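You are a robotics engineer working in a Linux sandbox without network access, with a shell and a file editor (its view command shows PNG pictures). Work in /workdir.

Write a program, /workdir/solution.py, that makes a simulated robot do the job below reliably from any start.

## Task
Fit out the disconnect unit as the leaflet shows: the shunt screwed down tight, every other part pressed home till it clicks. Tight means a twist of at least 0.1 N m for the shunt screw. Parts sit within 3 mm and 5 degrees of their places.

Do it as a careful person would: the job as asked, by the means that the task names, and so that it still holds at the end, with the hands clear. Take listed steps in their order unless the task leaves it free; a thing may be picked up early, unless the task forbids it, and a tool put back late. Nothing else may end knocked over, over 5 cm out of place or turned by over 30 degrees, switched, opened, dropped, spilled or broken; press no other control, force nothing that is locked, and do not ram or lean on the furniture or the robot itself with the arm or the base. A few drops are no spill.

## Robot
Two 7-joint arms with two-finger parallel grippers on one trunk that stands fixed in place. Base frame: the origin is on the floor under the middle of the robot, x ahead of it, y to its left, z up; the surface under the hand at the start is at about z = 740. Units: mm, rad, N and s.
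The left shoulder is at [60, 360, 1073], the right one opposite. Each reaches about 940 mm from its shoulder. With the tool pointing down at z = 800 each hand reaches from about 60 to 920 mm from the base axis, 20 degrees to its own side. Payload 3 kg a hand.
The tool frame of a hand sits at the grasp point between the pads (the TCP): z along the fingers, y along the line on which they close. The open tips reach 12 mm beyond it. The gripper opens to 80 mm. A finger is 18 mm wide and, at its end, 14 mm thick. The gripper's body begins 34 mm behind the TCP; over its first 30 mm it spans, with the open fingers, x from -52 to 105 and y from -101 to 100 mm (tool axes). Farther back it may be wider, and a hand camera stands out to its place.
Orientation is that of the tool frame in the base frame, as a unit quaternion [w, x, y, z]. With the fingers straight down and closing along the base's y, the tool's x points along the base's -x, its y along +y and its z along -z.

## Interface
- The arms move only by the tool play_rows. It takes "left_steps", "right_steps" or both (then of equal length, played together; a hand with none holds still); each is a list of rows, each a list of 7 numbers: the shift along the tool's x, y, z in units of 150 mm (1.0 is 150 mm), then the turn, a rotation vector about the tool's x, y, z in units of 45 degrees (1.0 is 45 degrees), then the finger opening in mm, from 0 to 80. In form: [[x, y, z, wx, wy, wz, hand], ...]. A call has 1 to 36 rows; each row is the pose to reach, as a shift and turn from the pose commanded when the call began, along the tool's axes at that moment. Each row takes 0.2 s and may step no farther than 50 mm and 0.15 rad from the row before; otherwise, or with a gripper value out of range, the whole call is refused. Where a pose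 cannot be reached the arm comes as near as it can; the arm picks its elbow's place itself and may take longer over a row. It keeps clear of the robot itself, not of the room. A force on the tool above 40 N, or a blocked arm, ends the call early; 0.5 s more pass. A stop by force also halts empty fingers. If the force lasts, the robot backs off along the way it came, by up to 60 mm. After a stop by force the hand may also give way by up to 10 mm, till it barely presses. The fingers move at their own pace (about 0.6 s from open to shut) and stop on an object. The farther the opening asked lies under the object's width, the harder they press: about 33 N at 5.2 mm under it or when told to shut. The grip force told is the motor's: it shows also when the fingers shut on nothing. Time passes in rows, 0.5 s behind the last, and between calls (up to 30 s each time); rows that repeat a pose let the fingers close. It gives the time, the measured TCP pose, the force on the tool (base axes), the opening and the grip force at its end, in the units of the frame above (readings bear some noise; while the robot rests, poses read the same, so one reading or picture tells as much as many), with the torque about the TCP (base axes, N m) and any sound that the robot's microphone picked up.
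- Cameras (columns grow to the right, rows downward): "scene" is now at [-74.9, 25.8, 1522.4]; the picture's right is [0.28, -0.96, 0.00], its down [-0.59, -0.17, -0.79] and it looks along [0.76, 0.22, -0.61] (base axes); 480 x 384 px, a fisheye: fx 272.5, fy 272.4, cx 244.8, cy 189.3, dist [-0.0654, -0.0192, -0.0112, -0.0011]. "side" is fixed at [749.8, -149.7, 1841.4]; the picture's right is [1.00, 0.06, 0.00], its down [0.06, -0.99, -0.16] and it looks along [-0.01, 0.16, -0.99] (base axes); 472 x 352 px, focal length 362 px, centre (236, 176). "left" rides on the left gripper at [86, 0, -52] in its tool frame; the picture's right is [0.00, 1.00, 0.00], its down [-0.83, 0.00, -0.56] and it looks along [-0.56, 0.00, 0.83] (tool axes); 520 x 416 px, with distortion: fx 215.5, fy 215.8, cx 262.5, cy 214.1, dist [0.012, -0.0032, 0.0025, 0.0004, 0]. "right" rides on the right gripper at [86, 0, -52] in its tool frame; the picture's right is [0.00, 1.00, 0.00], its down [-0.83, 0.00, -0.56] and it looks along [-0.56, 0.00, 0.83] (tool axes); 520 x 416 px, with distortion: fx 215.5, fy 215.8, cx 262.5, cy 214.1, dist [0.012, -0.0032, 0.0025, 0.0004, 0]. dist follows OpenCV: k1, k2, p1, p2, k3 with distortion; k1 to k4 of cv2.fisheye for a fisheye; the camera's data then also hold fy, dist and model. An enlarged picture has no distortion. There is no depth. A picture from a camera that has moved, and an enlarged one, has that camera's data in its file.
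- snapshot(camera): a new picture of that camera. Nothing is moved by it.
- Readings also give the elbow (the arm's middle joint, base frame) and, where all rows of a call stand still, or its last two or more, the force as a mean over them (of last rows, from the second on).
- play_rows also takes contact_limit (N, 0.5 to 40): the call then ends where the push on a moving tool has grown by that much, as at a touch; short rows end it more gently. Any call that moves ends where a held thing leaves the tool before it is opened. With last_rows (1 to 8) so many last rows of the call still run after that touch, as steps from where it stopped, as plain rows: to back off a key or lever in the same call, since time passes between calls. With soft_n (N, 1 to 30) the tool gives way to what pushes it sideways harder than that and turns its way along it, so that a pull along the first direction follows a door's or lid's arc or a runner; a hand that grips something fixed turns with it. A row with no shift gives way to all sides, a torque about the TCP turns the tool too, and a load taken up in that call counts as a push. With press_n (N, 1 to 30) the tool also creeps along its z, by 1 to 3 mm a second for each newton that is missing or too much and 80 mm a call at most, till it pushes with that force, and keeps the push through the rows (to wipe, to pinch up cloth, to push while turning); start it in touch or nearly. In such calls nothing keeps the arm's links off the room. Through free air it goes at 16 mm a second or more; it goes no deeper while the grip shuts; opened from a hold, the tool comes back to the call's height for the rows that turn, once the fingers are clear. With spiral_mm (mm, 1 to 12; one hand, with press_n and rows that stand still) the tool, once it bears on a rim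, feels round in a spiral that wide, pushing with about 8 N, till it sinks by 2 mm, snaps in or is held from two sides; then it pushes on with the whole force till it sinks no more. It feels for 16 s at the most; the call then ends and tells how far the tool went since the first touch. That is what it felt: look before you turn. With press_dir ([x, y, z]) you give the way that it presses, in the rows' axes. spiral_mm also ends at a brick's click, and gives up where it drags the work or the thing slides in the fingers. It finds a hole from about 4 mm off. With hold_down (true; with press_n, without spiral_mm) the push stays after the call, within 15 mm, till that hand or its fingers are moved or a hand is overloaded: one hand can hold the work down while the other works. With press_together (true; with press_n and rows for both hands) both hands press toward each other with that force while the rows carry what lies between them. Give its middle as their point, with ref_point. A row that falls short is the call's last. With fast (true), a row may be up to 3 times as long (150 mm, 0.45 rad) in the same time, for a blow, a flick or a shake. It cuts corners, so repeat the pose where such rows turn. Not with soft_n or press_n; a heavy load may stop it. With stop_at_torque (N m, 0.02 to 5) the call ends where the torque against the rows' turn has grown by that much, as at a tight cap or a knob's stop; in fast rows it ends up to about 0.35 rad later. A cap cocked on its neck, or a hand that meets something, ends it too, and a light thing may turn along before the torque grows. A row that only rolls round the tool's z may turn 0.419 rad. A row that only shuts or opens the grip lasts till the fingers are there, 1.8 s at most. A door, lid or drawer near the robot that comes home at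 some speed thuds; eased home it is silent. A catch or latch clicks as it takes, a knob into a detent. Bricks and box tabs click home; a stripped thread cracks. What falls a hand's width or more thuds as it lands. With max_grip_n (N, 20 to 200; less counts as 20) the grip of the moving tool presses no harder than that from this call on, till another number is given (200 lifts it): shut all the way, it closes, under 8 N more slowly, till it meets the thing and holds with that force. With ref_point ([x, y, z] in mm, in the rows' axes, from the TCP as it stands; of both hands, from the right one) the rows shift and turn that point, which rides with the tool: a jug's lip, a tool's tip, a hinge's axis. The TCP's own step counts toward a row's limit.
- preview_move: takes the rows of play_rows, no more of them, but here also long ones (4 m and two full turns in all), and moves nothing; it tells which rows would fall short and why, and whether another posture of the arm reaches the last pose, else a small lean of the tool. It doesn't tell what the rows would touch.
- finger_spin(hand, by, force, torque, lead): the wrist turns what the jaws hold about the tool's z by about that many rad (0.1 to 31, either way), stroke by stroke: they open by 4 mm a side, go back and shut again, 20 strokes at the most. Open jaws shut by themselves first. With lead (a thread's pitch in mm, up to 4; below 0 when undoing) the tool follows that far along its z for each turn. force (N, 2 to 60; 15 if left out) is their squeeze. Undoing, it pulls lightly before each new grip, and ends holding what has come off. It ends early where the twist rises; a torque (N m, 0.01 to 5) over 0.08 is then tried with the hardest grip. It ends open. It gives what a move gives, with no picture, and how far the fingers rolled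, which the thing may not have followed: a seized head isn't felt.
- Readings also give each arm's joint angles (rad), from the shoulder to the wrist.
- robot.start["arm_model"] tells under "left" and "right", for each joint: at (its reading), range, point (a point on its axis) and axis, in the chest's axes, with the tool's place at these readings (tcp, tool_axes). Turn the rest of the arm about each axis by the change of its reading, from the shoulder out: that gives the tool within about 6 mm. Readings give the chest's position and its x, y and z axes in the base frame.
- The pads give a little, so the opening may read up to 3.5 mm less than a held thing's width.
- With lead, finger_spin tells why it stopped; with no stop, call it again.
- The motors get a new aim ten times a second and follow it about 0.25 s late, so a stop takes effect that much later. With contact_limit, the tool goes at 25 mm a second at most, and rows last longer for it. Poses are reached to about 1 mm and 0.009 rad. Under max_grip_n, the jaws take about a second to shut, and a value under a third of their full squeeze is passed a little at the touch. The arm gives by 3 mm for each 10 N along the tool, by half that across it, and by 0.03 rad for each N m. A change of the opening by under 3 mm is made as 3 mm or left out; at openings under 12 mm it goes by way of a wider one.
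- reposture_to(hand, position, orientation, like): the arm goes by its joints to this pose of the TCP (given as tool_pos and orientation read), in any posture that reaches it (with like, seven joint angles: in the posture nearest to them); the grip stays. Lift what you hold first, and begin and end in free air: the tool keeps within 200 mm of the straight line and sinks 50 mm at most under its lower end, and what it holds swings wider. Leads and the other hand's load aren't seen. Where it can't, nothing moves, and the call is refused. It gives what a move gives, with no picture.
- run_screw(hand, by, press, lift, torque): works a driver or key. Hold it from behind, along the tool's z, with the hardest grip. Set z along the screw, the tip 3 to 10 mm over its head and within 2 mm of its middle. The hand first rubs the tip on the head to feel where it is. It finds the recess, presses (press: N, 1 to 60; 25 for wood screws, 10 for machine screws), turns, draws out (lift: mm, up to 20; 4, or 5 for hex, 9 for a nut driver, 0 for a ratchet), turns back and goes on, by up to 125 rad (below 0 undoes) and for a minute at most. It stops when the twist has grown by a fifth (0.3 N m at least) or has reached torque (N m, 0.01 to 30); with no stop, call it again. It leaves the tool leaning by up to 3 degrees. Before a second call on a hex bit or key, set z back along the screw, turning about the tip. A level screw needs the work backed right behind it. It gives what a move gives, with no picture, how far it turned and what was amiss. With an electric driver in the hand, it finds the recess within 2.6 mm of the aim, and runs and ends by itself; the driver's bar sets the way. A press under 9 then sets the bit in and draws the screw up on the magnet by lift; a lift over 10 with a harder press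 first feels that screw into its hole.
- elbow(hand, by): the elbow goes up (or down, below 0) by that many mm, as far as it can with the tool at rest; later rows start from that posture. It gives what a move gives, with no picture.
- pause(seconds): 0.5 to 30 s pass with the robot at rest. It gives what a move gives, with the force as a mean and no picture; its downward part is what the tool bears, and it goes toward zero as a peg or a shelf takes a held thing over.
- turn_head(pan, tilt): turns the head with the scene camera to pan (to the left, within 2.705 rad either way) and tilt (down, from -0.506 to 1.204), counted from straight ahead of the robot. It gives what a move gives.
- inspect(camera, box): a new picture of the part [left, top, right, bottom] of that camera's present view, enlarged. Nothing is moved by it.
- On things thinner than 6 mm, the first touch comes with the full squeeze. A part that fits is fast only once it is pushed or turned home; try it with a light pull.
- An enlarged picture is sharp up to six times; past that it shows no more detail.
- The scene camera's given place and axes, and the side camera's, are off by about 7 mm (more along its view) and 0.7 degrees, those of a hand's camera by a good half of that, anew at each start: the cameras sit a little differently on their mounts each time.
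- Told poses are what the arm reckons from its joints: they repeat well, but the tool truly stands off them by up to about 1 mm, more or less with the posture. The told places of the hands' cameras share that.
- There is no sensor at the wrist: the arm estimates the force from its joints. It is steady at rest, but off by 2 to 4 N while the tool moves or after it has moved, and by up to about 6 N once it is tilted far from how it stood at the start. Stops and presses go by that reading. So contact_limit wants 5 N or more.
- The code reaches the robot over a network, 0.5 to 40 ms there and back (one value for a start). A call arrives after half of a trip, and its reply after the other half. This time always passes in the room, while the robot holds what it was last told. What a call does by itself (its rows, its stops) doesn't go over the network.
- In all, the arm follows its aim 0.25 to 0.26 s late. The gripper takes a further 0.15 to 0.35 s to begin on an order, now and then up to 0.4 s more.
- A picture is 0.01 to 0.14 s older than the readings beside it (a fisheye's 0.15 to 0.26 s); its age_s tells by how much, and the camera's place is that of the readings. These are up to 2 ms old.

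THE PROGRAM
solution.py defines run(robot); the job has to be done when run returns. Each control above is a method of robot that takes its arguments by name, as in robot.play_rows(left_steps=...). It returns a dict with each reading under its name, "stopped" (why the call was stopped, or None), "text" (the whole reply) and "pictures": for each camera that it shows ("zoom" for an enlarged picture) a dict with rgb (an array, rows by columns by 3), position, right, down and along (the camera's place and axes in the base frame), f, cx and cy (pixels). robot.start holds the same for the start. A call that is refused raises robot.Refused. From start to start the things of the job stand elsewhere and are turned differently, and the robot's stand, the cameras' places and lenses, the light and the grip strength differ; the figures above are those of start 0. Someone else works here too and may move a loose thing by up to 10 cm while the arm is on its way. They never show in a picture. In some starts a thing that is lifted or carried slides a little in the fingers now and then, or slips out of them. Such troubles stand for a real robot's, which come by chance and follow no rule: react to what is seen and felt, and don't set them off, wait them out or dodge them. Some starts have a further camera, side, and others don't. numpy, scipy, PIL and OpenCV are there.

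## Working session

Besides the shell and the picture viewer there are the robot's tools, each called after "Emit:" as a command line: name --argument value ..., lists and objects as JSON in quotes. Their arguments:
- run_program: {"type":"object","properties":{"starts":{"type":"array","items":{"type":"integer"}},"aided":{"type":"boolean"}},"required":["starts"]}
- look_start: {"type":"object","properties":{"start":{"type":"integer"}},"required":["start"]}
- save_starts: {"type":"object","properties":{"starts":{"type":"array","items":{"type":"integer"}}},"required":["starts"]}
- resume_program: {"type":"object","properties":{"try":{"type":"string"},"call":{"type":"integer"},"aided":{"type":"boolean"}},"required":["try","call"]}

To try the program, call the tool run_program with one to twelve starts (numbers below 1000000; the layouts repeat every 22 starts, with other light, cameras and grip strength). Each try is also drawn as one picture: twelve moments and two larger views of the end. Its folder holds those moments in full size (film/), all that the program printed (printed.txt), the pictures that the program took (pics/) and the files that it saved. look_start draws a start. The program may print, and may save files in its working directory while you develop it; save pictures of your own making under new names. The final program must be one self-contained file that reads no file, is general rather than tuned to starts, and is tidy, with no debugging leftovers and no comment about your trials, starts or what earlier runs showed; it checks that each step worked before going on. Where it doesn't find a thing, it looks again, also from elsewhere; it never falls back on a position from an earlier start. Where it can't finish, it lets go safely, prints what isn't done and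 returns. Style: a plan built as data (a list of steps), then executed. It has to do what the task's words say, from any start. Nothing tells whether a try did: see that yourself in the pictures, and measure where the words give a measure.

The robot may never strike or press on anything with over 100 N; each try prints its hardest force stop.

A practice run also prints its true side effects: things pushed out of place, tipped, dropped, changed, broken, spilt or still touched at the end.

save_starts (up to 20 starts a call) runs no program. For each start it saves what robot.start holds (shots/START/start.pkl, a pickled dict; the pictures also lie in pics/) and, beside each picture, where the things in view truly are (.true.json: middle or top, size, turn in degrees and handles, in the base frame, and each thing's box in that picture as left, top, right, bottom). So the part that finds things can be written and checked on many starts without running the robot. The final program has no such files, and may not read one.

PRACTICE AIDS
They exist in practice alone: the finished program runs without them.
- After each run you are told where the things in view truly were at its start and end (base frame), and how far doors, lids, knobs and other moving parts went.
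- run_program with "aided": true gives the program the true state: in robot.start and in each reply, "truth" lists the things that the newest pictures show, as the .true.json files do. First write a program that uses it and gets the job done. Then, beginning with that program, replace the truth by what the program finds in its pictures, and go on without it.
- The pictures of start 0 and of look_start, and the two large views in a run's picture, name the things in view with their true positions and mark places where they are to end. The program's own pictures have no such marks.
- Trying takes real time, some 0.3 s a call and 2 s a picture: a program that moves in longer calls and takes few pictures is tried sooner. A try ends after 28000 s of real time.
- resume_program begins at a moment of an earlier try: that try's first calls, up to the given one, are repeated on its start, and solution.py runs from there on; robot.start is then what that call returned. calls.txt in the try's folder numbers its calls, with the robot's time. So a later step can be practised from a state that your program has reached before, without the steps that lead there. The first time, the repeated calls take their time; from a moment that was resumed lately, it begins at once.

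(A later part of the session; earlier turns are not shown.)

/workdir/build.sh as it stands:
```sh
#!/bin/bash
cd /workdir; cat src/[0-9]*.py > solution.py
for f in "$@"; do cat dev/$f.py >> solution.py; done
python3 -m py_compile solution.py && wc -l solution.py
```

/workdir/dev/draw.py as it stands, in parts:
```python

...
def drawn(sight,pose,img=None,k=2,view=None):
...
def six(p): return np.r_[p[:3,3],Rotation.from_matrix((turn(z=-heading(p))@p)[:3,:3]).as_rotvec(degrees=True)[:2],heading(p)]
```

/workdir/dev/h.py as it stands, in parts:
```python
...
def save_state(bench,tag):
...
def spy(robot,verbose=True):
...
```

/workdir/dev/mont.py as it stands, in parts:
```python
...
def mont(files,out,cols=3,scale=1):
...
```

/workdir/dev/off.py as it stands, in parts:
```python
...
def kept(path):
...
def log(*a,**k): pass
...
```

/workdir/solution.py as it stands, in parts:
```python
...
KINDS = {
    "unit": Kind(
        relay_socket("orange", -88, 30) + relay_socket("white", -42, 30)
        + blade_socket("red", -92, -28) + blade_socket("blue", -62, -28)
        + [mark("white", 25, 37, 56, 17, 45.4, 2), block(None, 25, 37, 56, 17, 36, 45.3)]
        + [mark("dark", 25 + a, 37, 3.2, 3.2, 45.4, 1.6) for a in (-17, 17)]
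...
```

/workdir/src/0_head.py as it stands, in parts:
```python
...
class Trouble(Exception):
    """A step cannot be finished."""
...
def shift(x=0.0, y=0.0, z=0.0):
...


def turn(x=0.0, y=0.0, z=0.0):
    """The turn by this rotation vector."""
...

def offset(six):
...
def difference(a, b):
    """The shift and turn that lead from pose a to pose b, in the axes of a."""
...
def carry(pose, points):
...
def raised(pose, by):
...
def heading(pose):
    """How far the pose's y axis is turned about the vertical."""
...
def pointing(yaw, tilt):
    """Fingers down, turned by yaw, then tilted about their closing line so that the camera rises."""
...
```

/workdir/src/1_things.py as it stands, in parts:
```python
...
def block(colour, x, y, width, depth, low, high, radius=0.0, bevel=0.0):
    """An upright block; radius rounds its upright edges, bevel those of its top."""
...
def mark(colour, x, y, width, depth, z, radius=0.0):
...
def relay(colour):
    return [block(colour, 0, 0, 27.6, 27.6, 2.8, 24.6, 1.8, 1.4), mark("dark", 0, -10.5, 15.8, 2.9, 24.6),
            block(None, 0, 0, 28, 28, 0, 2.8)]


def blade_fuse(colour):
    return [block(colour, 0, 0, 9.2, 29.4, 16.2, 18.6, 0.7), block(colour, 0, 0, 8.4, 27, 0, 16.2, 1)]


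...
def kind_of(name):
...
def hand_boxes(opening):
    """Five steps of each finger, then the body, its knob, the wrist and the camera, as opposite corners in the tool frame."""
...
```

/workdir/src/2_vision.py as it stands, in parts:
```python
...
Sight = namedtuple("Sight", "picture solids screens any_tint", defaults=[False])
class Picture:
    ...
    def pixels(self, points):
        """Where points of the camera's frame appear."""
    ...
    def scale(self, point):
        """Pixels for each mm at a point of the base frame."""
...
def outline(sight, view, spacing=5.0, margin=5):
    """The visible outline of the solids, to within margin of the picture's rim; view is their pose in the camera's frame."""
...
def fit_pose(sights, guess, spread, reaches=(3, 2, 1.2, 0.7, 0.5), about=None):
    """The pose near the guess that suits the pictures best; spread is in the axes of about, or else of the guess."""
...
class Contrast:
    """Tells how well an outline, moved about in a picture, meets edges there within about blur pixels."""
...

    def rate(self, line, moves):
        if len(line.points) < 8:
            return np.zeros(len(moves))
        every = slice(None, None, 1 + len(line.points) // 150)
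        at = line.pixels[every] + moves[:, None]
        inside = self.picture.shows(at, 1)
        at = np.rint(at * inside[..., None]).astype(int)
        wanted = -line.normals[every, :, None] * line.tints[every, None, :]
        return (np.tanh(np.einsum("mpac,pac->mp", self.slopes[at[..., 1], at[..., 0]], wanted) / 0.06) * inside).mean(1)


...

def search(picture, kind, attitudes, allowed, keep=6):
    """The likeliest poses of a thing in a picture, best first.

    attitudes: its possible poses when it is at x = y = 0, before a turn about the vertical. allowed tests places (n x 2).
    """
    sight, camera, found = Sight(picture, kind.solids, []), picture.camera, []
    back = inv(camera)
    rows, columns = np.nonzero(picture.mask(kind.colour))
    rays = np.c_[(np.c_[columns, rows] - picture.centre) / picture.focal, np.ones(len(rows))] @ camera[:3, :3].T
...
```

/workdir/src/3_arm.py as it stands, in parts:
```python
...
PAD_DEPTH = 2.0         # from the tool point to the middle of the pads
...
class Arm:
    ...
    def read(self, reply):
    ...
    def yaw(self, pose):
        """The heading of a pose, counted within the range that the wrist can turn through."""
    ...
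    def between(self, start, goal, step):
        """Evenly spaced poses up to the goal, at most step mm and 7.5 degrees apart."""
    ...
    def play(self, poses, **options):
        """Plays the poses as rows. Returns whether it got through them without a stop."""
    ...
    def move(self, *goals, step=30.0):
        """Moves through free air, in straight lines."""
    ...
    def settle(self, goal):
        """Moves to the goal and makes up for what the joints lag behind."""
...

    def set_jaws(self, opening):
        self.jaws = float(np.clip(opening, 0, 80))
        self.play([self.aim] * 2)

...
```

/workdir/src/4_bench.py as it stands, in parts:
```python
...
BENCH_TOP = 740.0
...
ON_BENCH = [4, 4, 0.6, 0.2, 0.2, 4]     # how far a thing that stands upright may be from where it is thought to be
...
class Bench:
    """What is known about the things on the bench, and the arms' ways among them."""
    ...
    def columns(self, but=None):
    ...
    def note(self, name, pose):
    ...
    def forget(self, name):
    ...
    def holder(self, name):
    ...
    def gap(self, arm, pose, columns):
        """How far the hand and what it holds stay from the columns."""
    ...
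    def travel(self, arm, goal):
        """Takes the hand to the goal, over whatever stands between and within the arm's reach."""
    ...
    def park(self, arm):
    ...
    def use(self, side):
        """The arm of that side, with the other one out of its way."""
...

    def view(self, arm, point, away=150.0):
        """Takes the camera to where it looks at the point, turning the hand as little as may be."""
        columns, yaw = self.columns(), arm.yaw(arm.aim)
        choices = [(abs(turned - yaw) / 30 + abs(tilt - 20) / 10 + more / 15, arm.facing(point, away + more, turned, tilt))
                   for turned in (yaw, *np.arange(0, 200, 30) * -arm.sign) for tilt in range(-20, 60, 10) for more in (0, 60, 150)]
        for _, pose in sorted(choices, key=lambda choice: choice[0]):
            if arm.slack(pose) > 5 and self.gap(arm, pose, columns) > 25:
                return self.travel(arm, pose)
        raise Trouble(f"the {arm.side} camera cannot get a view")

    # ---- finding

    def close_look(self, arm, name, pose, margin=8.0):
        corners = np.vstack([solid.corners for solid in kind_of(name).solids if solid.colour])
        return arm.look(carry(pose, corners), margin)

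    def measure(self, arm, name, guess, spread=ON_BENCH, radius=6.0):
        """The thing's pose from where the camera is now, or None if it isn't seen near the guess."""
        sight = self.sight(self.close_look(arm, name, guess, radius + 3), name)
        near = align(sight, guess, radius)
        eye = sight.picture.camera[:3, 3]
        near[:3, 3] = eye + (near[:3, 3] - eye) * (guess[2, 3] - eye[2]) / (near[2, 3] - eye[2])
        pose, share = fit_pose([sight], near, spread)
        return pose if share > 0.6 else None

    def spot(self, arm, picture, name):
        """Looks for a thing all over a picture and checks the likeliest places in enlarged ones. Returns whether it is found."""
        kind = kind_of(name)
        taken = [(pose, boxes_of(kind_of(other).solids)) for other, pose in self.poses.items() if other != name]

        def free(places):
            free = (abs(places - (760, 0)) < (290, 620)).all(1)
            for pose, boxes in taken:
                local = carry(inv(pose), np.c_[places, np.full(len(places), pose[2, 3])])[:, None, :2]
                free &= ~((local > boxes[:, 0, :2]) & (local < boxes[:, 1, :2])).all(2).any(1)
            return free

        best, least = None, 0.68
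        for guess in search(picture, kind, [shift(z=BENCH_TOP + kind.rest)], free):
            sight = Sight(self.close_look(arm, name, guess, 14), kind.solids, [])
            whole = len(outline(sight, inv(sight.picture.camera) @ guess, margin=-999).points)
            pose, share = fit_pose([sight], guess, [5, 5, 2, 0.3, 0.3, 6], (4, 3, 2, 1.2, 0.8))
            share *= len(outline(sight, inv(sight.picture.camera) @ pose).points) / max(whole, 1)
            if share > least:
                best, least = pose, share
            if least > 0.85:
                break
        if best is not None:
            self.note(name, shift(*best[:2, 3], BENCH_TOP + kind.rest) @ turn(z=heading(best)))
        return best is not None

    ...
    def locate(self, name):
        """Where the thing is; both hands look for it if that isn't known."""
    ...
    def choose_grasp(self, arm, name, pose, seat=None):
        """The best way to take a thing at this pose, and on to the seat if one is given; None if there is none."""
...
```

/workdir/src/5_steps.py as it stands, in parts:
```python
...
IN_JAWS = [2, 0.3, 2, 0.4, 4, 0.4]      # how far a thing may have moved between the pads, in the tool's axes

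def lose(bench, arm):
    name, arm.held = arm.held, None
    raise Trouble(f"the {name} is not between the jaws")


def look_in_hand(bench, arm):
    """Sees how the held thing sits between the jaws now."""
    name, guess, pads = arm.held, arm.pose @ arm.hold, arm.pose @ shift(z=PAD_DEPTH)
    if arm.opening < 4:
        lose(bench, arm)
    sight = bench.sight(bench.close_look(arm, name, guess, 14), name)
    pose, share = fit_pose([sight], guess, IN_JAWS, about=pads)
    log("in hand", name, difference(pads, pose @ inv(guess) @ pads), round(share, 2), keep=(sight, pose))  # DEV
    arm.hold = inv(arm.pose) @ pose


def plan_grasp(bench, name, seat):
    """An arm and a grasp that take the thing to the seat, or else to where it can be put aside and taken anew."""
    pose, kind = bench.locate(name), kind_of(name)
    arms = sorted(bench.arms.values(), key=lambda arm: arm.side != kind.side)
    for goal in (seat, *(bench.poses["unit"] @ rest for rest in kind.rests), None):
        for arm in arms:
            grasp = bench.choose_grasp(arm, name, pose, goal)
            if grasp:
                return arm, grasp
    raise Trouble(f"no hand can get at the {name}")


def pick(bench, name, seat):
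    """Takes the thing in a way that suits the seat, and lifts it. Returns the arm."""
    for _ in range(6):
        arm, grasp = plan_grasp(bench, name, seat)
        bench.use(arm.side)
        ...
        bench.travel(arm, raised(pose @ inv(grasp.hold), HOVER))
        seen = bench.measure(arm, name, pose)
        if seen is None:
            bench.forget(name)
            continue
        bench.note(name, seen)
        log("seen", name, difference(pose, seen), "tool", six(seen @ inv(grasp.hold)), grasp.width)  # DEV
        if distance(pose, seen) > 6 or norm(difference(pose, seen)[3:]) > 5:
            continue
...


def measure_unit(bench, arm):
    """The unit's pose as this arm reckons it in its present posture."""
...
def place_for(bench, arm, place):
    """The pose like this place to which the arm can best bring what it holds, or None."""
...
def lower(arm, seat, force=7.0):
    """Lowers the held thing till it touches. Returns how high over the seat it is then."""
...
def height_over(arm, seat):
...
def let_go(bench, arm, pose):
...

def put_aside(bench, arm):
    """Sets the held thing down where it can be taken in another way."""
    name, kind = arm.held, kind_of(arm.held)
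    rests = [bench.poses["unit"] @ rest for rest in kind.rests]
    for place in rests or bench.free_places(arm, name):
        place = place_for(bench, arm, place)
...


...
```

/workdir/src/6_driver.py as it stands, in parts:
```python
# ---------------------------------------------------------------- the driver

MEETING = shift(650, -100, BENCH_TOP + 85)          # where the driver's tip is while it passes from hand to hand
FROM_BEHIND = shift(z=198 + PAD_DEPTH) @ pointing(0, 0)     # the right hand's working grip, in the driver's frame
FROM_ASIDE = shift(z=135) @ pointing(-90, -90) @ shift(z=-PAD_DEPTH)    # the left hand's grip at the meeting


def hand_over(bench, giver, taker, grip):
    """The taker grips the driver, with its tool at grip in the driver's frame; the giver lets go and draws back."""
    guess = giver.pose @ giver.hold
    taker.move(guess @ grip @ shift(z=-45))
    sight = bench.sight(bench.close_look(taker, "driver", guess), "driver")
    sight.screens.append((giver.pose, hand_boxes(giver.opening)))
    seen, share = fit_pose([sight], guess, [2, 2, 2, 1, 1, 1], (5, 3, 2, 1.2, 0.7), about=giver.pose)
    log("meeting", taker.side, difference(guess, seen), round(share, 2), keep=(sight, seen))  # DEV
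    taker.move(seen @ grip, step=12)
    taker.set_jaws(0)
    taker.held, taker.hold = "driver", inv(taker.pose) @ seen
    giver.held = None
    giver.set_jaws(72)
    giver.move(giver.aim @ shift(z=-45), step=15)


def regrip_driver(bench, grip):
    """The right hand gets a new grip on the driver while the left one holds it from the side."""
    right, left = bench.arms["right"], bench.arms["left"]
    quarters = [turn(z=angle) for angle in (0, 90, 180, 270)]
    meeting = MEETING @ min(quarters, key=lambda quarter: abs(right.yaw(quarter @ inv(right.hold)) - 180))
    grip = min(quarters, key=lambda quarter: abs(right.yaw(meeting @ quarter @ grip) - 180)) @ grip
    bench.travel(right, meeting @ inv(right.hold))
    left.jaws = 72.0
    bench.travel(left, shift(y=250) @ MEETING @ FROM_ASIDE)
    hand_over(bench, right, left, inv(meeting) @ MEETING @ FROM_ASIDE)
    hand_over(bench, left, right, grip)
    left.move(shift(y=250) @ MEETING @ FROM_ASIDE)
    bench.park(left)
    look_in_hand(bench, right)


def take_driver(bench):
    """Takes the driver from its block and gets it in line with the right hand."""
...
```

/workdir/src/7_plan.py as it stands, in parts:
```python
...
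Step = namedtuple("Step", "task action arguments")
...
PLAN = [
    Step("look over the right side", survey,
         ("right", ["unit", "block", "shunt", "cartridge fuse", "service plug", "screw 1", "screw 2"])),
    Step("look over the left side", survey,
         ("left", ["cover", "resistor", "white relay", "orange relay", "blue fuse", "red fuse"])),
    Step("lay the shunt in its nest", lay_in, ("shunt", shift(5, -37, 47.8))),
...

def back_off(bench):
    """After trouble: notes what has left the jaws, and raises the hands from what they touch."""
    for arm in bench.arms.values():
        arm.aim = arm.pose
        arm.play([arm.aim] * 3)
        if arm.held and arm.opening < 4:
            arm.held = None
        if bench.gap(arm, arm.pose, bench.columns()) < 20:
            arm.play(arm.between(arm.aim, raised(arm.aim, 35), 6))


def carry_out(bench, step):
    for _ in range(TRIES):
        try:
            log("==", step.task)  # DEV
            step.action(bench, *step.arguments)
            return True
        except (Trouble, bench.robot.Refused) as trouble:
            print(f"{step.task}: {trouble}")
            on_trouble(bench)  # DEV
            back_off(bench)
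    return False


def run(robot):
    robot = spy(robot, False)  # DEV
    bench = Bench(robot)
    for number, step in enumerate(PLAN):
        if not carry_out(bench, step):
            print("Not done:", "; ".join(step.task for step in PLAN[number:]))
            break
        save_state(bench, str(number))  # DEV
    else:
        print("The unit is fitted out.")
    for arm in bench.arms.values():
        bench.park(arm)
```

View /workdir/view/a.png

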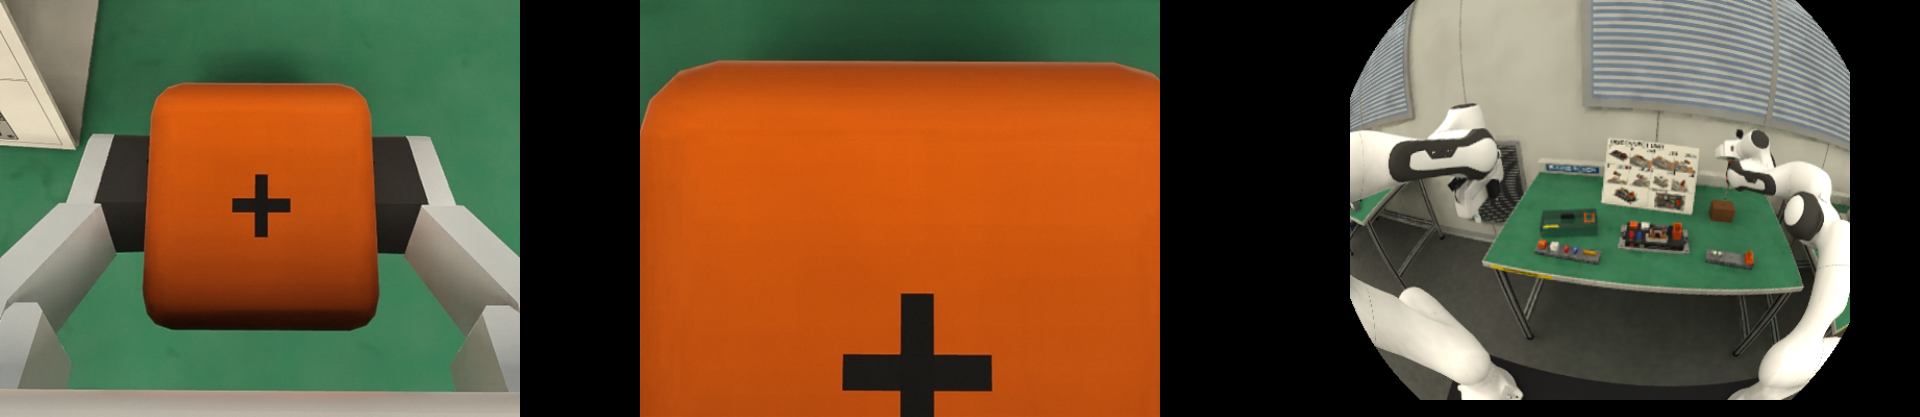

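```bash
cd /workdir && python3 - <<'E'
p='src/2_vision.py'; s=open(p).read()
s=s.replace('''    def rate(self, line, moves):
        if len(line.points) < 8:
            return np.zeros(len(moves))
        every = slice(None, None, 1 + len(line.points) // 150)
        at = line.pixels[every] + moves[:, None]
''','''    def rate(self, line, moves):
        """A rate for each move; a move is one shift in pixels for all points of the outline, or one for each."""
        if len(line.points) < 8:
            return np.zeros(len(moves))
        every = slice(None, None, 1 + len(line.points) // 150)
        at = line.pixels[every] + moves.reshape(len(moves), -1, 2)[:, every]
''')
s=s.replace('''def search(picture''','''def slides(sight, guess, pads):
    """Likely poses, each with its rate, of a thing that may have slid and turned between the pads."""
    picture, back = sight.picture, inv(sight.picture.camera)
    contrast = Contrast(picture, max(1.0, 0.7 * picture.scale(pads[:3, 3])))
    shifts = np.mgrid[-12:13, 0:1, -8:17].reshape(3, -1).T @ pads[:3, :3].T
    for pitch in range(-40, 41, 4):
        pose = pads @ turn(y=pitch) @ inv(pads) @ guess
        line = outline(sight, back @ pose, 6)
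        rates = contrast.rate(line, picture.pixels(carry(back, carry(pose, line.points) + shifts[:, None])) - line.pixels)
        yield rates.max(), shift(*shifts[rates.argmax()]) @ pose


def search(picture''')
open(p,'w').write(s)

p='src/5_steps.py'; s=open(p).read()
old=s[s.index("def lose("):s.index("def plan_grasp")]
new='''def squared(hold):
    """A hold, with the thing turned flat to the pads and midway between them."""
    side = hold[:3, abs(hold[1, :2]).argmax()]
    side = side * np.sign(side[1])
    flat = turn(*np.degrees(np.cross(side, (0, 1, 0))) / np.sinc(np.arccos(min(side[1], 1)) / np.pi)) @ hold
    return shift(y=-flat[1, 3]) @ flat


def fit_in_jaws(sight, hold):
    """How a thing sits between the jaws in a picture, and the share of it that is seen so; it last sat as hold says."""
    tool = sight.picture.tool
    pads = tool @ shift(z=PAD_DEPTH)
    pose, share = fit_pose([sight], tool @ hold, IN_JAWS, about=pads)
    if share < 0.93:
        guesses = [entry for start in (hold, squared(hold)) for entry in slides(sight, tool @ start, pads)]
        for _, guess in sorted(guesses, key=lambda entry: -entry[0])[:6]:
            other, other_share = fit_pose([sight], guess, IN_JAWS, (2, 1.2, 0.7, 0.5), about=pads)
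            if other_share > share + 0.06:
                pose, share = other, other_share
    return inv(tool) @ pose, share


def look_in_hand(bench, arm):
    """Sees how the held thing sits between the jaws now."""
    name = arm.held
    arm.check_hold()
    sight = bench.sight(bench.close_look(arm, name, arm.pose @ arm.hold, 14), name)
    hold, share = fit_in_jaws(sight, arm.hold)
    log("in hand", name, difference(shift(z=2), hold @ inv(arm.hold) @ shift(z=2)), round(share, 2), keep=(sight, arm.pose @ hold))  # DEV
    if share < 0.5:
        raise Trouble(f"the {name} is not seen between the jaws")
    arm.hold = hold


'''
s=s.replace(old,new)
open(p,'w').write(s)

p='src/3_arm.py'; s=open(p).read()
s=s.replace('''    def set_jaws(self''','''    def check_hold(self):
        if self.held and self.opening < 3:
            name, self.held = self.held, None
            raise Trouble(f"the {name} is not between the jaws")

    def set_jaws(self''')
open(p,'w').write(s)
E
cat > dev/o16.py <<'E'
from off import *
rng=np.random.default_rng(0)
def name_of(d): return re.match(r'in hand (.*?) \[',d['what'])[1]
ims=[]
for k in ('023_start3/k001','023_start4/k001'):
    p,d=kept(k); s=Sight(p,KINDS['shunt'].solids,d['screens']); t=time.time()
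    h,share=fit_in_jaws(s,inv(p.tool)@d['pose']); print(k,share,six(p.tool@h)-six(d['pose']),time.time()-t); ims.append(drawn(s,p.tool@h,k=1))
mont(ims,'/workdir/view/a.png',2,1)
res={}
for f in sorted(glob.glob('/workdir/runs/021_start2/k*.pkl')+glob.glob('/workdir/runs/023_start[568]/k*.pkl')):
    k=f[14:-4]; p,d=kept(k)
    if not d['what'].startswith('in hand') or k.startswith('023_start8') and k[-3:]>'030': continue
    n=name_of(d); kind=kind_of(n); s=Sight(p,kind.solids,d['screens'],kind.shiny); n=n.rstrip(' 12')
    if len(res.get(n,[]))>=12: continue
    h0,s0=fit_in_jaws(s,inv(p.tool)@d['pose'])
    d0=difference(inv(p.tool)@d['pose'],h0)
    if norm(d0[:3])>1: print('changed',k,n,d0,s0)
    for _ in range(3):
        sl=offset([rng.uniform(-5,5),0,rng.uniform(0,8),0,rng.uniform(-15,15),0]); t=time.time()
        h,sh=fit_in_jaws(s,inv(sl)@h0); e=difference(h0,h)
        res.setdefault(n,[]).append('%.1f/%.0f%s'%(norm(e[:3]),norm(e[3:]),'' if sh>s0-0.08 else '(%.2f<%.2f)'%(sh,s0)))
for n,v in res.items(): print(n,' '.join(v))
print(time.time()-t)
E
cd dev && time python3 o16.py
```

```text
023_start3/k001 1.0 [  0.69  -0.9    0.47   1.82  -0.74 -21.37] 0.817622184753418
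023_start4/k001 0.9981572632746658 [  0.49  -0.28  -0.24   3.69  -0.49 -20.32] 0.7463407516479492
changed 021_start2/k018 cartridge fuse [-2.19 -0.03  1.12 -0.01  1.5   0.09] 0.9521729099481128
changed 021_start2/k019 cartridge fuse [-2.24 -0.04  1.13 -0.02  1.44  0.12] 0.975798726719331
changed 021_start2/k030 blue fuse [-0.03  8.21 -4.63 15.04  0.06  0.12] 0.9078606153763618
changed 023_start8/k029 cartridge fuse [-2.67 -0.05  1.27 -0.    0.81  0.09] 0.9667433799357451
driver 0.2/0 0.3/0 0.1/0 0.1/0 0.0/0 0.1/0 0.1/0 0.2/0 0.2/0 0.1/0 0.2/0 0.1/0
resistor 0.3/0 0.6/0 0.3/0 0.5/0 1.1/1 0.9/1 0.6/0 1.6/1 0.5/2 1.1/1 0.6/0 0.8/0
cartridge fuse 4.4/18(0.43<0.95) 3.4/9(0.58<0.95) 7.6/0(0.35<0.95) 3.4/9(0.68<0.98) 3.5/8(0.67<0.98) 3.1/9(0.66<0.98) 12.8/24(0.51<0.79) 10.6/15(0.55<0.79) 5.4/31(0.45<0.79) 0.4/0 3.3/27(0.53<0.97) 0.1/0
white relay 8.3/40(0.69<0.79) 8.4/40 0.4/2 0.3/1 0.5/2 9.6/18(0.56<0.80) 1.0/5 0.6/3 0.8/4
orange relay 0.6/2 0.1/0 6.2/28(0.76<0.95) 0.1/0 0.1/0 1.3/3 7.8/31(0.74<0.88) 1.4/6(0.78<0.88) 8.1/32(0.76<0.88)
blue fuse 1.7/18(0.78<0.91) 1.8/11 1.9/9 1.5/2 0.3/1 0.6/1 1.4/11(0.45<0.60) 13.6/37(0.40<0.60) 12.8/35(0.40<0.60)
red fuse 0.6/1 0.4/1 0.9/1 0.2/0 3.2/5 1.0/1 0.2/2 2.0/1 1.1/1
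cover 2.9/0 0.6/0 0.1/0 0.3/0 3.4/0 3.7/0 0.7/0 0.4/0 0.3/0
service plug 0.4/0 0.0/0 0.1/0 0.2/0 0.1/0 0.1/0 3.4/3 1.4/2 3.3/3
shunt 0.0/0 0.1/0 0.1/0 0.1/1 0.0/0 0.2/1 0.2/2 0.2/2 0.3/3 0.2/2 0.1/1 0.2/1
screw 17.0/41 17.6/40 16.0/49 0.2/2 3.0/17 11.8/39 14.0/37(0.77<0.98) 6.7/11(0.84<0.98) 6.7/11(0.82<0.98) 9.1/32(0.87<0.96) 1.1/0 9.3/30(0.75<0.96)
0.08070993423461914
real	1m7.574s
user	1m5.863s
sys	0m1.026s
```

```bash
cd /workdir && grep -E "^in hand (white|orange|blue|red|serv|cover)" runs/021_start2/trace.txt | awk '{print $3,$NF}' | tr '\n' ' '; python3 dev/mont.py view/a.png 4 0.6 runs/021_start2/k022.jpg runs/021_start2/k027.jpg runs/021_start2/k030.jpg runs/021_start2/k031.jpg runs/021_start2/k038.jpg runs/021_start2/k042.jpg runs/023_start5/k004.jpg runs/023_start5/k005.jpg
```

```text
white k022 white k023 white k025 orange k026 orange k027 orange k029 blue k030 blue k031 blue k033 red k034 red k035 red k037 cover k038 cover k039 cover k041 service k042 service k043 service k045 
```

View /workdir/view/a.png

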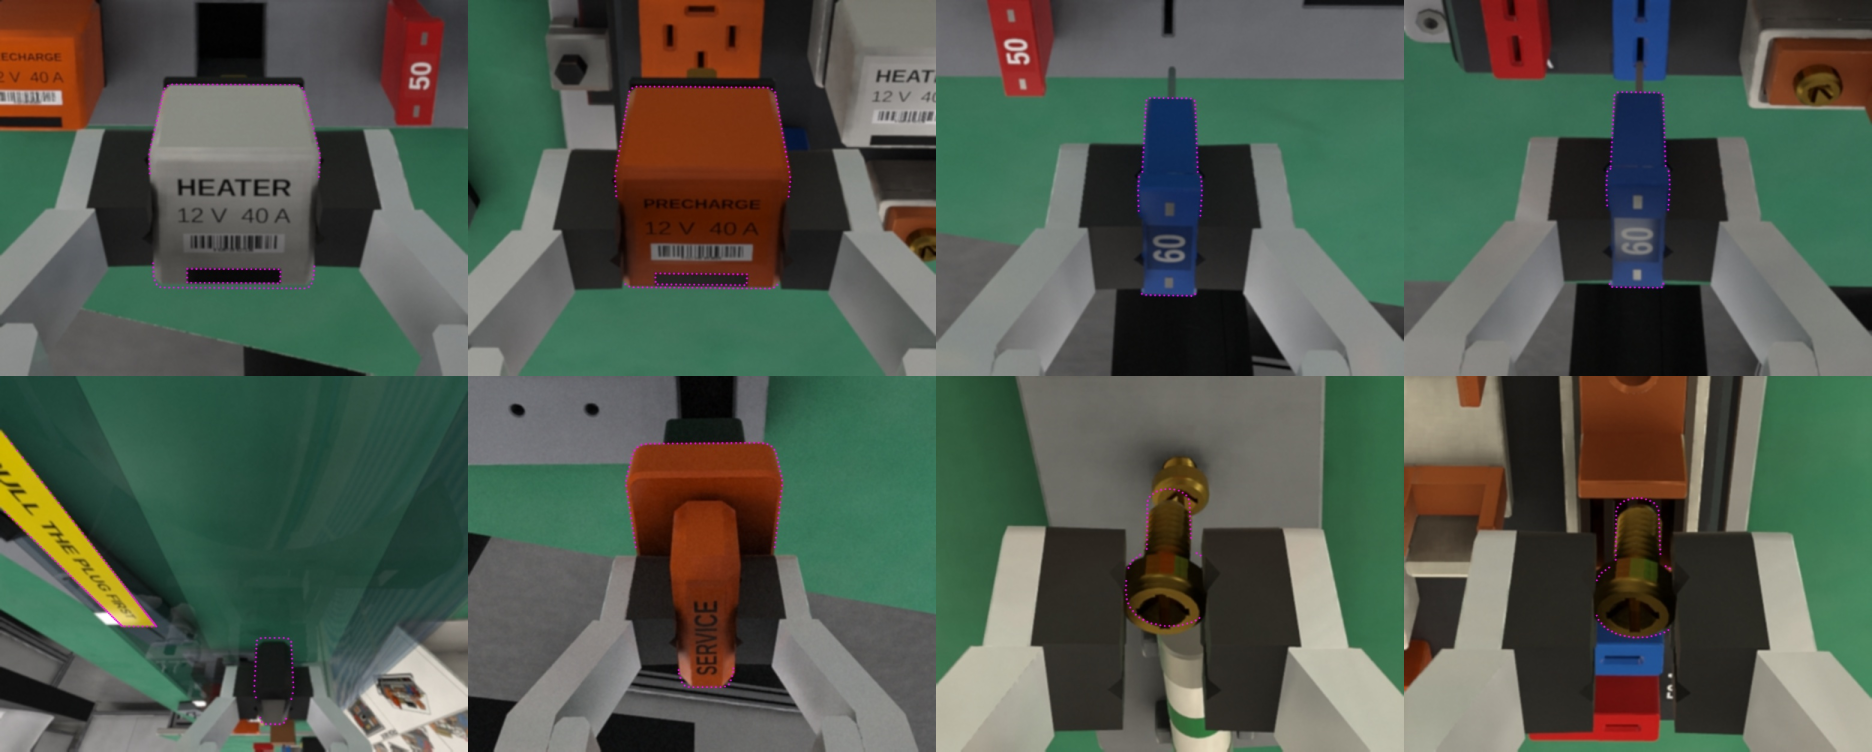

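```bash
cd /workdir && cat > dev/o17.py <<'E'
from off import *
def top(k,z,half,res=20):
    p,d=kept(k); pose=d['pose']
    u,v=np.meshgrid(np.arange(-half,half,1/res),np.arange(half,-half,-1/res))
    px=p.pixels(carry(inv(p.camera)@pose,np.stack([u,v,np.full_like(u,z)],-1))).astype(np.float32)
    im=np.clip(cv2.remap(p.image,px,None,cv2.INTER_CUBIC)*1.5,0,255).astype(np.uint8)[:,:,::-1].copy()
    for t in range(-15,16,5):
        c=int((t+half)*res); cv2.line(im,(c,0),(c,12),(255,255,255)); cv2.line(im,(0,c),(12,c),(255,255,255))
    return im
mont([top('021_start2/k031',18.6,16,12),top('021_start2/k035',18.6,16,12),top('021_start2/k023',24.6,16,12),top('021_start2/k027',24.6,16,12)],'/workdir/view/a.png',4,1)
E
cd dev && python3 o17.py
```

```text
(no output)
```

View /workdir/view/a.png

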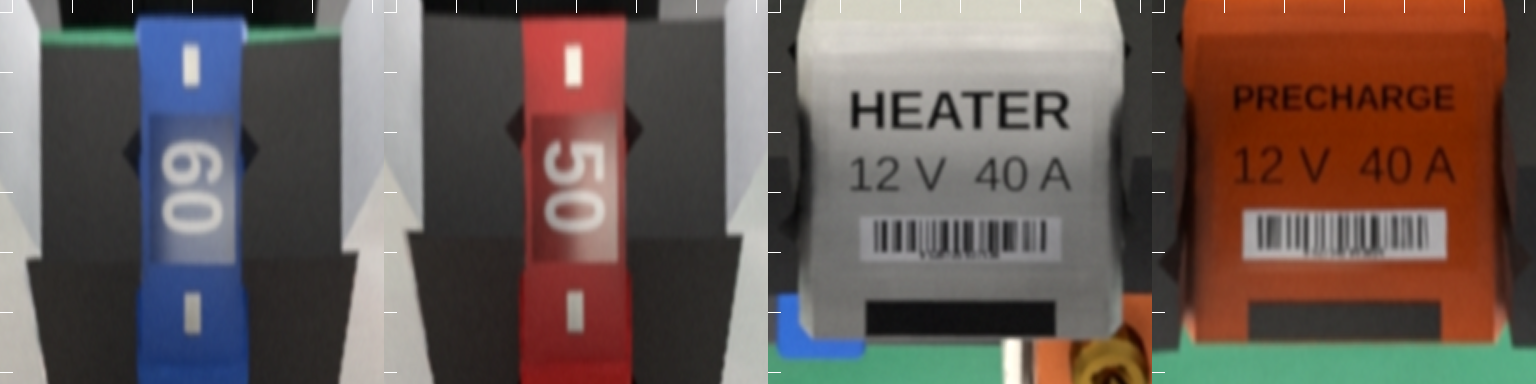

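```bash
cd /workdir && python3 - <<'E'
p='src/1_things.py'; s=open(p).read()
s=s.replace('''    return [block(colour, 0, 0, 9.2, 29.4, 16.2, 18.6, 0.7), block(colour, 0, 0, 8.4, 27, 0, 16.2, 1)]''',
'''    return [block(colour, 0, 0, 9.2, 29.4, 16.2, 18.6, 0.7), block(colour, 0, 0, 8.4, 27, 0, 16.2, 1),
            mark("white", 0, 10.2, 1.4, 3.6, 18.6), mark("white", 0, -10.2, 1.4, 3.6, 18.6)]''')
s=s.replace("block(None, 0, 0, 28, 28, 0, 2.8)]",'block("dark", 0, 0, 28, 28, 0, 2.8, 1)]')
open(p,'w').write(s)
p='src/5_steps.py'; s=open(p).read()
old=s[s.index("def fit_in_jaws("):s.index("def look_in_hand")]
new='''def fit_in_jaws(sight, hold):
    """How a thing sits between the jaws in a picture, and the share of it that is seen so; it last sat as hold says."""
    tool = sight.picture.tool
    pads = tool @ shift(z=PAD_DEPTH)
    fits = [fit_pose([sight], tool @ hold, IN_JAWS, about=pads)]
    if fits[0][1] < 0.93:
        starts = (hold, squared(hold))[:1 + (norm(difference(hold, squared(hold))[3:]) > 4)]
        fits += [fit_pose([sight], guess, IN_JAWS, (2, 1.2, 0.7, 0.5), about=pads)
                 for start in starts for guess in slides(sight, tool @ start, pads)]

    def merit(fitted):
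        moved = difference(pads, fitted[0] @ inv(tool @ hold) @ pads)
        return fitted[1] - norm(moved[:3]) / 100 - abs(moved[4]) / 200

    pose, share = max(fits, key=merit)
    return inv(tool) @ pose, share


'''
s=s.replace(old,new); open(p,'w').write(s)
p='src/2_vision.py'; s=open(p).read()
s=s.replace('"""Likely poses, each with its rate, of a thing that may have slid and turned between the pads."""','"""Likely poses of a thing that may have slid and turned between the pads."""')
s=s.replace("range(-40, 41, 4)","range(-36, 37, 6)").replace("yield rates.max(), shift(*shifts[rates.argmax()]) @ pose","yield shift(*shifts[(rates - norm(shifts, axis=1) / 150).argmax()]) @ pose")
open(p,'w').write(s)
E
cd dev && time python3 o16.py
```

```text
023_start3/k001 1.0 [  0.67  -0.95   0.16   1.05  -0.64 -21.31] 1.3027822971343994
023_start4/k001 0.9903846153846154 [  0.52  -0.32  -0.6    1.54  -0.45 -20.28] 1.2877135276794434
changed 021_start2/k015 resistor [ 1.22 -0.02 -0.66 -0.12 -0.76  0.12] 0.9317828341872956
changed 021_start2/k018 cartridge fuse [-2.19 -0.03  1.12 -0.01  1.5   0.09] 0.9521729099481128
changed 021_start2/k019 cartridge fuse [-2.24 -0.04  1.13 -0.02  1.44  0.12] 0.975798726719331
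changed 023_start8/k029 cartridge fuse [-2.67 -0.05  1.27 -0.    0.81  0.09] 0.9667433799357451
driver 0.2/0 0.3/0 0.2/0 0.4/0 0.0/0 0.3/0 0.1/0 0.2/0 0.2/0 0.2/0 0.2/0 0.2/0
resistor 0.0/0 1.2/1 0.3/0 0.5/0 0.5/0 0.4/0 0.7/0 0.5/0 0.4/0 0.4/0 0.8/0 1.0/1
cartridge fuse 0.7/0 0.3/0 0.0/0 0.8/0 0.7/0 0.2/0 0.2/0 0.4/0 8.1/3 0.4/0 0.3/0 0.1/0
white relay 0.0/0 0.3/1 0.2/1 0.1/1 0.1/0 0.1/1 0.1/1 0.4/2 0.2/1
orange relay 0.4/2 0.2/1 0.9/3 0.1/1 0.1/0 1.1/3 0.1/0 0.2/1 0.5/1
blue fuse 0.1/0 0.1/0 2.0/2 0.2/0 0.2/0 0.4/0 1.3/0 0.2/0 1.4/0
red fuse 0.3/0 0.7/1 1.2/1 0.1/0 1.7/2 0.4/0 2.0/1 0.1/0 0.4/0
cover 0.1/0 0.6/0 0.4/0 0.5/0 0.1/0 0.5/0 0.1/0 0.4/0 0.2/0
service plug 0.4/0 0.2/0 0.1/0 0.0/0 0.1/0 0.3/1 0.2/0 1.4/2 0.3/0
shunt 0.2/2 0.1/0 0.3/2 0.2/1 0.0/0 0.0/0 0.1/1 0.0/1 0.1/1 0.2/2 0.1/1 0.2/1
screw 5.5/10 5.4/8 5.8/7 0.2/2 5.8/1 8.6/18 0.8/5 0.9/1 0.4/2 0.5/1 1.1/0 2.0/3
0.05369830131530762
real	1m3.736s
user	1m2.401s
sys	0m0.792s
```

```bash
cd /workdir && grep -h -E "^unit" runs/021_start2/trace.txt | sed -E 's/ +/ /g' | tail -12; grep -h -E "^unit" runs/023_start*/trace.txt | awk '{print $(NF-1)}' | sort | head -5 | tr '\n' ' '; grep -h "^meeting" runs/023_start*/trace.txt | sed -E 's/ +/ /g' | head -8; grep -h "^screwed" runs/023_start*/trace.txt | cut -c1-150; grep -h -E "^(laid|lowered)" runs/023_start[56]/trace.txt | sed -E 's/ +/ /g' | head -14
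```

```text
unit [-0.25 -1. 0.23 0. 0. -0.17] 0.94 k003
unit [-0.55 -1.18 0.09 0. 0. -0.11] 0.98 k006
unit [ 0.24 -0.56 0.42 0. 0. -0.01] 0.99 k013
unit [ 0.29 -0.8 -0.01 -0. 0. -0.26] 0.97 k016
unit [-0.17 -0.89 -0.14 0.01 -0. -0.24] 0.99 k020
unit [-0.19 -0.3 0.11 0. 0.01 0.16] 0.87 k024
unit [-0.13 -0.15 -0.21 0. 0.01 0.09] 0.8 k028
unit [-0.51 -0.47 -0.12 -0. 0.01 0.08] 0.84 k032
unit [-0.4 -0.05 -0. -0. 0. 0.08] 0.86 k036
unit [ 0.53 -0.92 -0. -0. 0. -0.06] 0.89 k040
unit [ 0.01 -1.18 0.26 0. 0. -0.09] 0.66 k044
0.79 0.86 0.9 0.92 0.95 meeting left [ 0.03 -5.78 1.1 -1.29 0.01 0.16] 0.97 k011
meeting right [-0.33 -1.54 -1.21 -0.4 0.01 -0.11] 0.96 k012
meeting left [ 0.29 1.39 -0.31 0.39 0.04 -0.15] 1.0 k019
meeting right [-0.13 -0.6 -0.67 -0.24 -0.03 0.35] 0.96 k020
meeting left [-0.51 1.33 0.84 0.42 0.14 -0.08] 0.99 k011
meeting right [ 0.59 1.63 -0.89 0.43 -0.12 0.25] 0.97 k012
meeting left [-0.65 0.17 -0.05 0.08 0.08 0.06] 1.0 k019
meeting right [ 0.09 3.36 -0.27 0.77 0.11 0.23] 0.96 k020
screwed the twist has grown [ 0.66 -0.43 -2.61]
screwed the twist has grown [ 1.28 -0.15 -2.34]
screwed the twist has grown [ 1.61 -0.16 -2.67]
screwed the twist has grown [ 1.05  0.56 -2.97]
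screwed the twist has grown [ 0.88  0.18 -2.46]
screwed the twist has grown [ 0.29 -0.55 -2.48]
screwed the twist has grown [ 0.69 -0.04 -2.7 ]
screwed the twist has grown [ 1.42  0.43 -2.98]
lowered [-0.24 0.34 0.06] [-0.2 0.8 0.5]
lowered [-0.67 -0.99 1.18] [ 1.4 0.2 -0.7]
lowered [-0.22 0.52 0.19] [0.7 0.4 0.3]
lowered [-0.32 0.05 0.13] [-1.6 0.7 -1.2]
lowered [ 0.12 -0.39 5.99] [-0.7 -0.4 -1.7]
laid screw 1 {} [-0.03 -0.27 -0.81]
lowered [-0.11 -0.2 -0.79] [-2.3 0. -1.6]
lowered [2.54 0.04 0.61] [3. 0. 0.1]
lowered [-0.11 1.62 7.63] [ 0.1 1.5 -3. ]
```

```bash
cd /workdir && python3 - <<'E'
p='src/4_bench.py'; s=open(p).read()
a=s.index("    def view(self, arm, point"); b=s.index("    # ---- finding")
s=s[:a]+s[b:]
s=s.replace("spread=ON_BENCH, radius=6.0):","spread=ON_BENCH, radius=10.0):")
s=s.replace("        pose, share = fit_pose([sight], near, spread)\n        return pose if share > 0.6 else None",
"""        pose, share = max((fit_pose([sight], start, spread) for start in (guess, near)), key=lambda fitted: fitted[1])
        log("measured", name, difference(guess, pose), round(share, 2), keep=(sight, pose))  # DEV
        return pose if share > 0.6 else None""")
s=s.replace("free = (abs(places - (760, 0)) < (290, 620)).all(1)","free = (abs(places - (780, 0)) < (225, 640)).all(1)")
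s=s.replace("            if share > least:\n                best, least = pose, share","            log('spot', name, six(pose)[[0, 1, 2, 5]], round(share, 2))  # DEV\n            if share > least:\n                best, least = pose, share")
open(p,'w').write(s)

p='src/5_steps.py'; s=open(p).read()
s=s.replace('''    raise Trouble(f"no hand can get at the {name}")''','''    bench.forget(name)
    raise Trouble(f"no hand can get at the {name}")''')
s=s.replace('''keep=(sight, pose))  # DEV
    return pose
''','''keep=(sight, pose))  # DEV
    if share < 0.45:
        raise Trouble("the unit is not seen where it was")
    return pose
''')
s=s.replace('''def put_aside(bench, arm):
    """Sets the held thing down where it can be taken in another way."""
    name, kind = arm.held, kind_of(arm.held)
    rests = [bench.poses["unit"] @ rest for rest in kind.rests]
''','''def put_aside(bench, arm, rests=()):
    """Sets the held thing down at one of these poses on the unit, or else on the bench."""
    name, rests = arm.held, [bench.poses["unit"] @ rest for rest in rests]
''')
s=s.replace("        put_aside(bench, arm)\n    raise Trouble(f\"no way","        put_aside(bench, arm, kind_of(name).rests)\n    raise Trouble(f\"no way")
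open(p,'w').write(s)

open('src/6_driver.py','w').write('''

# ---------------------------------------------------------------- the driver

MEETING = shift(650, -100, BENCH_TOP + 85)          # where the driver's tip is while it passes from hand to hand
FROM_BEHIND = shift(z=198 + PAD_DEPTH) @ pointing(0, 0)     # the right hand's working grip, in the driver's frame
FROM_ASIDE = shift(z=135) @ pointing(-90, -90) @ shift(z=-PAD_DEPTH)    # the left hand's grip at the meeting
QUARTERS = [turn(z=angle) for angle in (0, 90, 180, 270)]


def hand_over(bench, giver, taker, grip):
    """The taker grips the driver, with its tool at grip in the driver's frame; the giver lets go and draws back."""
    look_in_hand(bench, giver)
    guess, taker.jaws = giver.pose @ giver.hold, 72.0
    taker.move(guess @ grip @ shift(z=-45))
    sight = bench.sight(bench.close_look(taker, "driver", guess), "driver")
    sight.screens.append((giver.pose, hand_boxes(giver.opening)))
    seen, share = fit_pose([sight], guess, [2, 2, 2, 1, 1, 1], (5, 3, 2, 1.2, 0.7), about=giver.pose)
    log("meeting", taker.side, difference(guess, seen), round(share, 2), keep=(sight, seen))  # DEV
    if share < 0.6:
        raise Trouble(f"the driver is not seen in the {giver.side} hand")
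    taker.move(seen @ grip, step=12)
    taker.set_jaws(0)
    taker.held, taker.hold, giver.held = "driver", inv(taker.pose) @ seen, None
    giver.set_jaws(72)
    giver.move(giver.aim @ shift(z=-45), step=15)


def regrip_driver(bench, grip):
    """The right hand gets a new grip on the driver while the left one holds it from the side."""
    right, left = bench.arms["right"], bench.arms["left"]
    if right.held:
        meeting = MEETING @ min(QUARTERS, key=lambda quarter: abs(right.yaw(quarter @ inv(right.hold)) - 180))
        bench.travel(right, meeting @ inv(right.hold))
        left.jaws = 72.0
        bench.travel(left, shift(y=250) @ MEETING @ FROM_ASIDE)
        hand_over(bench, right, left, inv(meeting) @ MEETING @ FROM_ASIDE)
    quarter = min(QUARTERS, key=lambda quarter: abs(right.yaw(left.pose @ left.hold @ quarter @ grip) - 180))
    hand_over(bench, left, right, quarter @ grip)
    bench.park(left)
    look_in_hand(bench, right)


def take_driver(bench):
    """Gets the driver into a hand, unless one holds it already. Returns that arm."""
    arm = bench.holder("driver") or pick(bench, "driver", None)
    look_in_hand(bench, arm)
    return arm


def tighten(bench, name, seat):
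    """Runs a screw down till the driver's clutch clicks."""
    if take_driver(bench).hold[2, 2] > -0.999:
        regrip_driver(bench, FROM_BEHIND)
    arm = bench.use("right")

    def tip_at(place, height, ahead=0):
        return shift(*carry(place, (0, 0, height)) + (ahead, 0, 0)) @ turn(z=180 - heading(inv(arm.hold))) @ inv(arm.hold)

    for ahead in (0, 2, -2):
        bench.travel(arm, tip_at(bench.poses["unit"] @ seat, 28))
        look_in_hand(bench, arm)
        place = measure_unit(bench, arm) @ seat
        arm.settle(tip_at(place, 9, ahead))
        arm.read(bench.robot.run_screw(hand=arm.side, by=80, press=12, lift=4, torque=1))
        arm.aim, outcome, sunk = arm.pose, arm.reply["stopped"], -height_over(arm, place)
        log("screwed", outcome, (arm.pose @ arm.hold - place)[:3, 3])  # DEV
        arm.move(raised(arm.aim, 30), step=10)
        if "twist" in str(outcome) and sunk > 1:
            return bench.note(name, bench.poses["unit"] @ raised(seat, -5))
    raise Trouble(f"the {name} is not down tight ({outcome})")


def return_driver(bench):
    """Stands the driver in its block again."""
    kind, arm = KINDS["driver"], bench.arms["right"]
    if take_driver(bench) is not arm or place_for(bench, arm, raised(bench.locate("block"), kind.rest)) is None:
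        grasp = bench.choose_grasp(arm, "driver", raised(bench.locate("block"), kind.rest))
        if grasp is None:
            raise Trouble("the block is out of reach")
        regrip_driver(bench, inv(grasp.hold))
    bench.use(arm.side)
    for nearer in (110, 0):
        place = place_for(bench, arm, raised(bench.locate("block"), kind.rest))
        if place is None:
            raise Trouble("the block is out of reach")
        bench.travel(arm, shift(x=-nearer, z=kind.sunk + 25) @ place @ inv(arm.hold))
        look_in_hand(bench, arm)
        if nearer and not bench.look_again(arm, "block"):
            raise Trouble("the block is not where it was")
    arm.settle(raised(place @ inv(arm.hold), kind.sunk + 3))
    if lower(arm, place) > 4:
        raise Trouble("the driver does not sink into its block")
    let_go(bench, arm, place)
''')

p='src/4_bench.py'; s=open(p).read()
s=s.replace('''    def spot(self, arm''','''    def look_again(self, arm, name):
        """Measures a thing anew from where the camera is, or forgets its place. Returns whether it was seen."""
        seen = self.measure(arm, name, self.poses[name])
        self.forget(name)
        if seen is not None:
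            self.note(name, seen)
        return seen is not None

    def spot(self, arm''')
open(p,'w').write(s)

p='src/5_steps.py'; s=open(p).read()
s=s.replace('''        seen = bench.measure(arm, name, pose)
        if seen is None:
            bench.forget(name)
            continue
        bench.note(name, seen)
''','''        if not bench.look_again(arm, name):
            continue
        seen = bench.poses[name]
''')
open(p,'w').write(s)

p='src/7_plan.py'; s=open(p).read()
old=s[s.index("def back_off"):s.index("def carry_out")]
new='''def back_off(bench):
    """After trouble: notes what has left the jaws, and raises the hands from what they touch."""
    for arm in bench.arms.values():
        arm.aim = arm.pose
        arm.play([arm.aim] * 3)
        if arm.opening < 3:
            arm.held = None
        if bench.gap(arm, arm.pose, bench.columns()) < 20:
            arm.play(arm.between(arm.aim, raised(arm.aim, 35), 6))


def clear_hands(bench):
    """Puts down what is still held and takes both hands away from the work."""
    if bench.holder("driver"):
        return_driver(bench)
    for arm in bench.arms.values():
        if arm.held:
            put_aside(bench, bench.use(arm.side))
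    for arm in bench.arms.values():
        bench.park(arm)


'''
s=s.replace(old,new)
s=s.replace('''    for arm in bench.arms.values():
        bench.park(arm)''','''    for arm in bench.arms.values():
        bench.park(arm)''',1)
i=s.index("def run(robot)")
s=s[:i]+'''def run(robot):
    robot = spy(robot, False)  # DEV
    bench = Bench(robot)
    for number, step in enumerate(PLAN):
        if not carry_out(bench, step):
            print("Not done:", "; ".join(step.task for step in PLAN[number:]))
            break
        save_state(bench, str(number))  # DEV
    else:
        print("The unit is fitted out.")
    if not carry_out(bench, Step("clear the hands", clear_hands, ())):
        print("Not done: clear the hands")
'''
open(p,'w').write(s)
E
sed -i 's/ stops so far[^\/]*//' dev/h.py; ./build.sh draw h snap
```

```text
1318 solution.py
```

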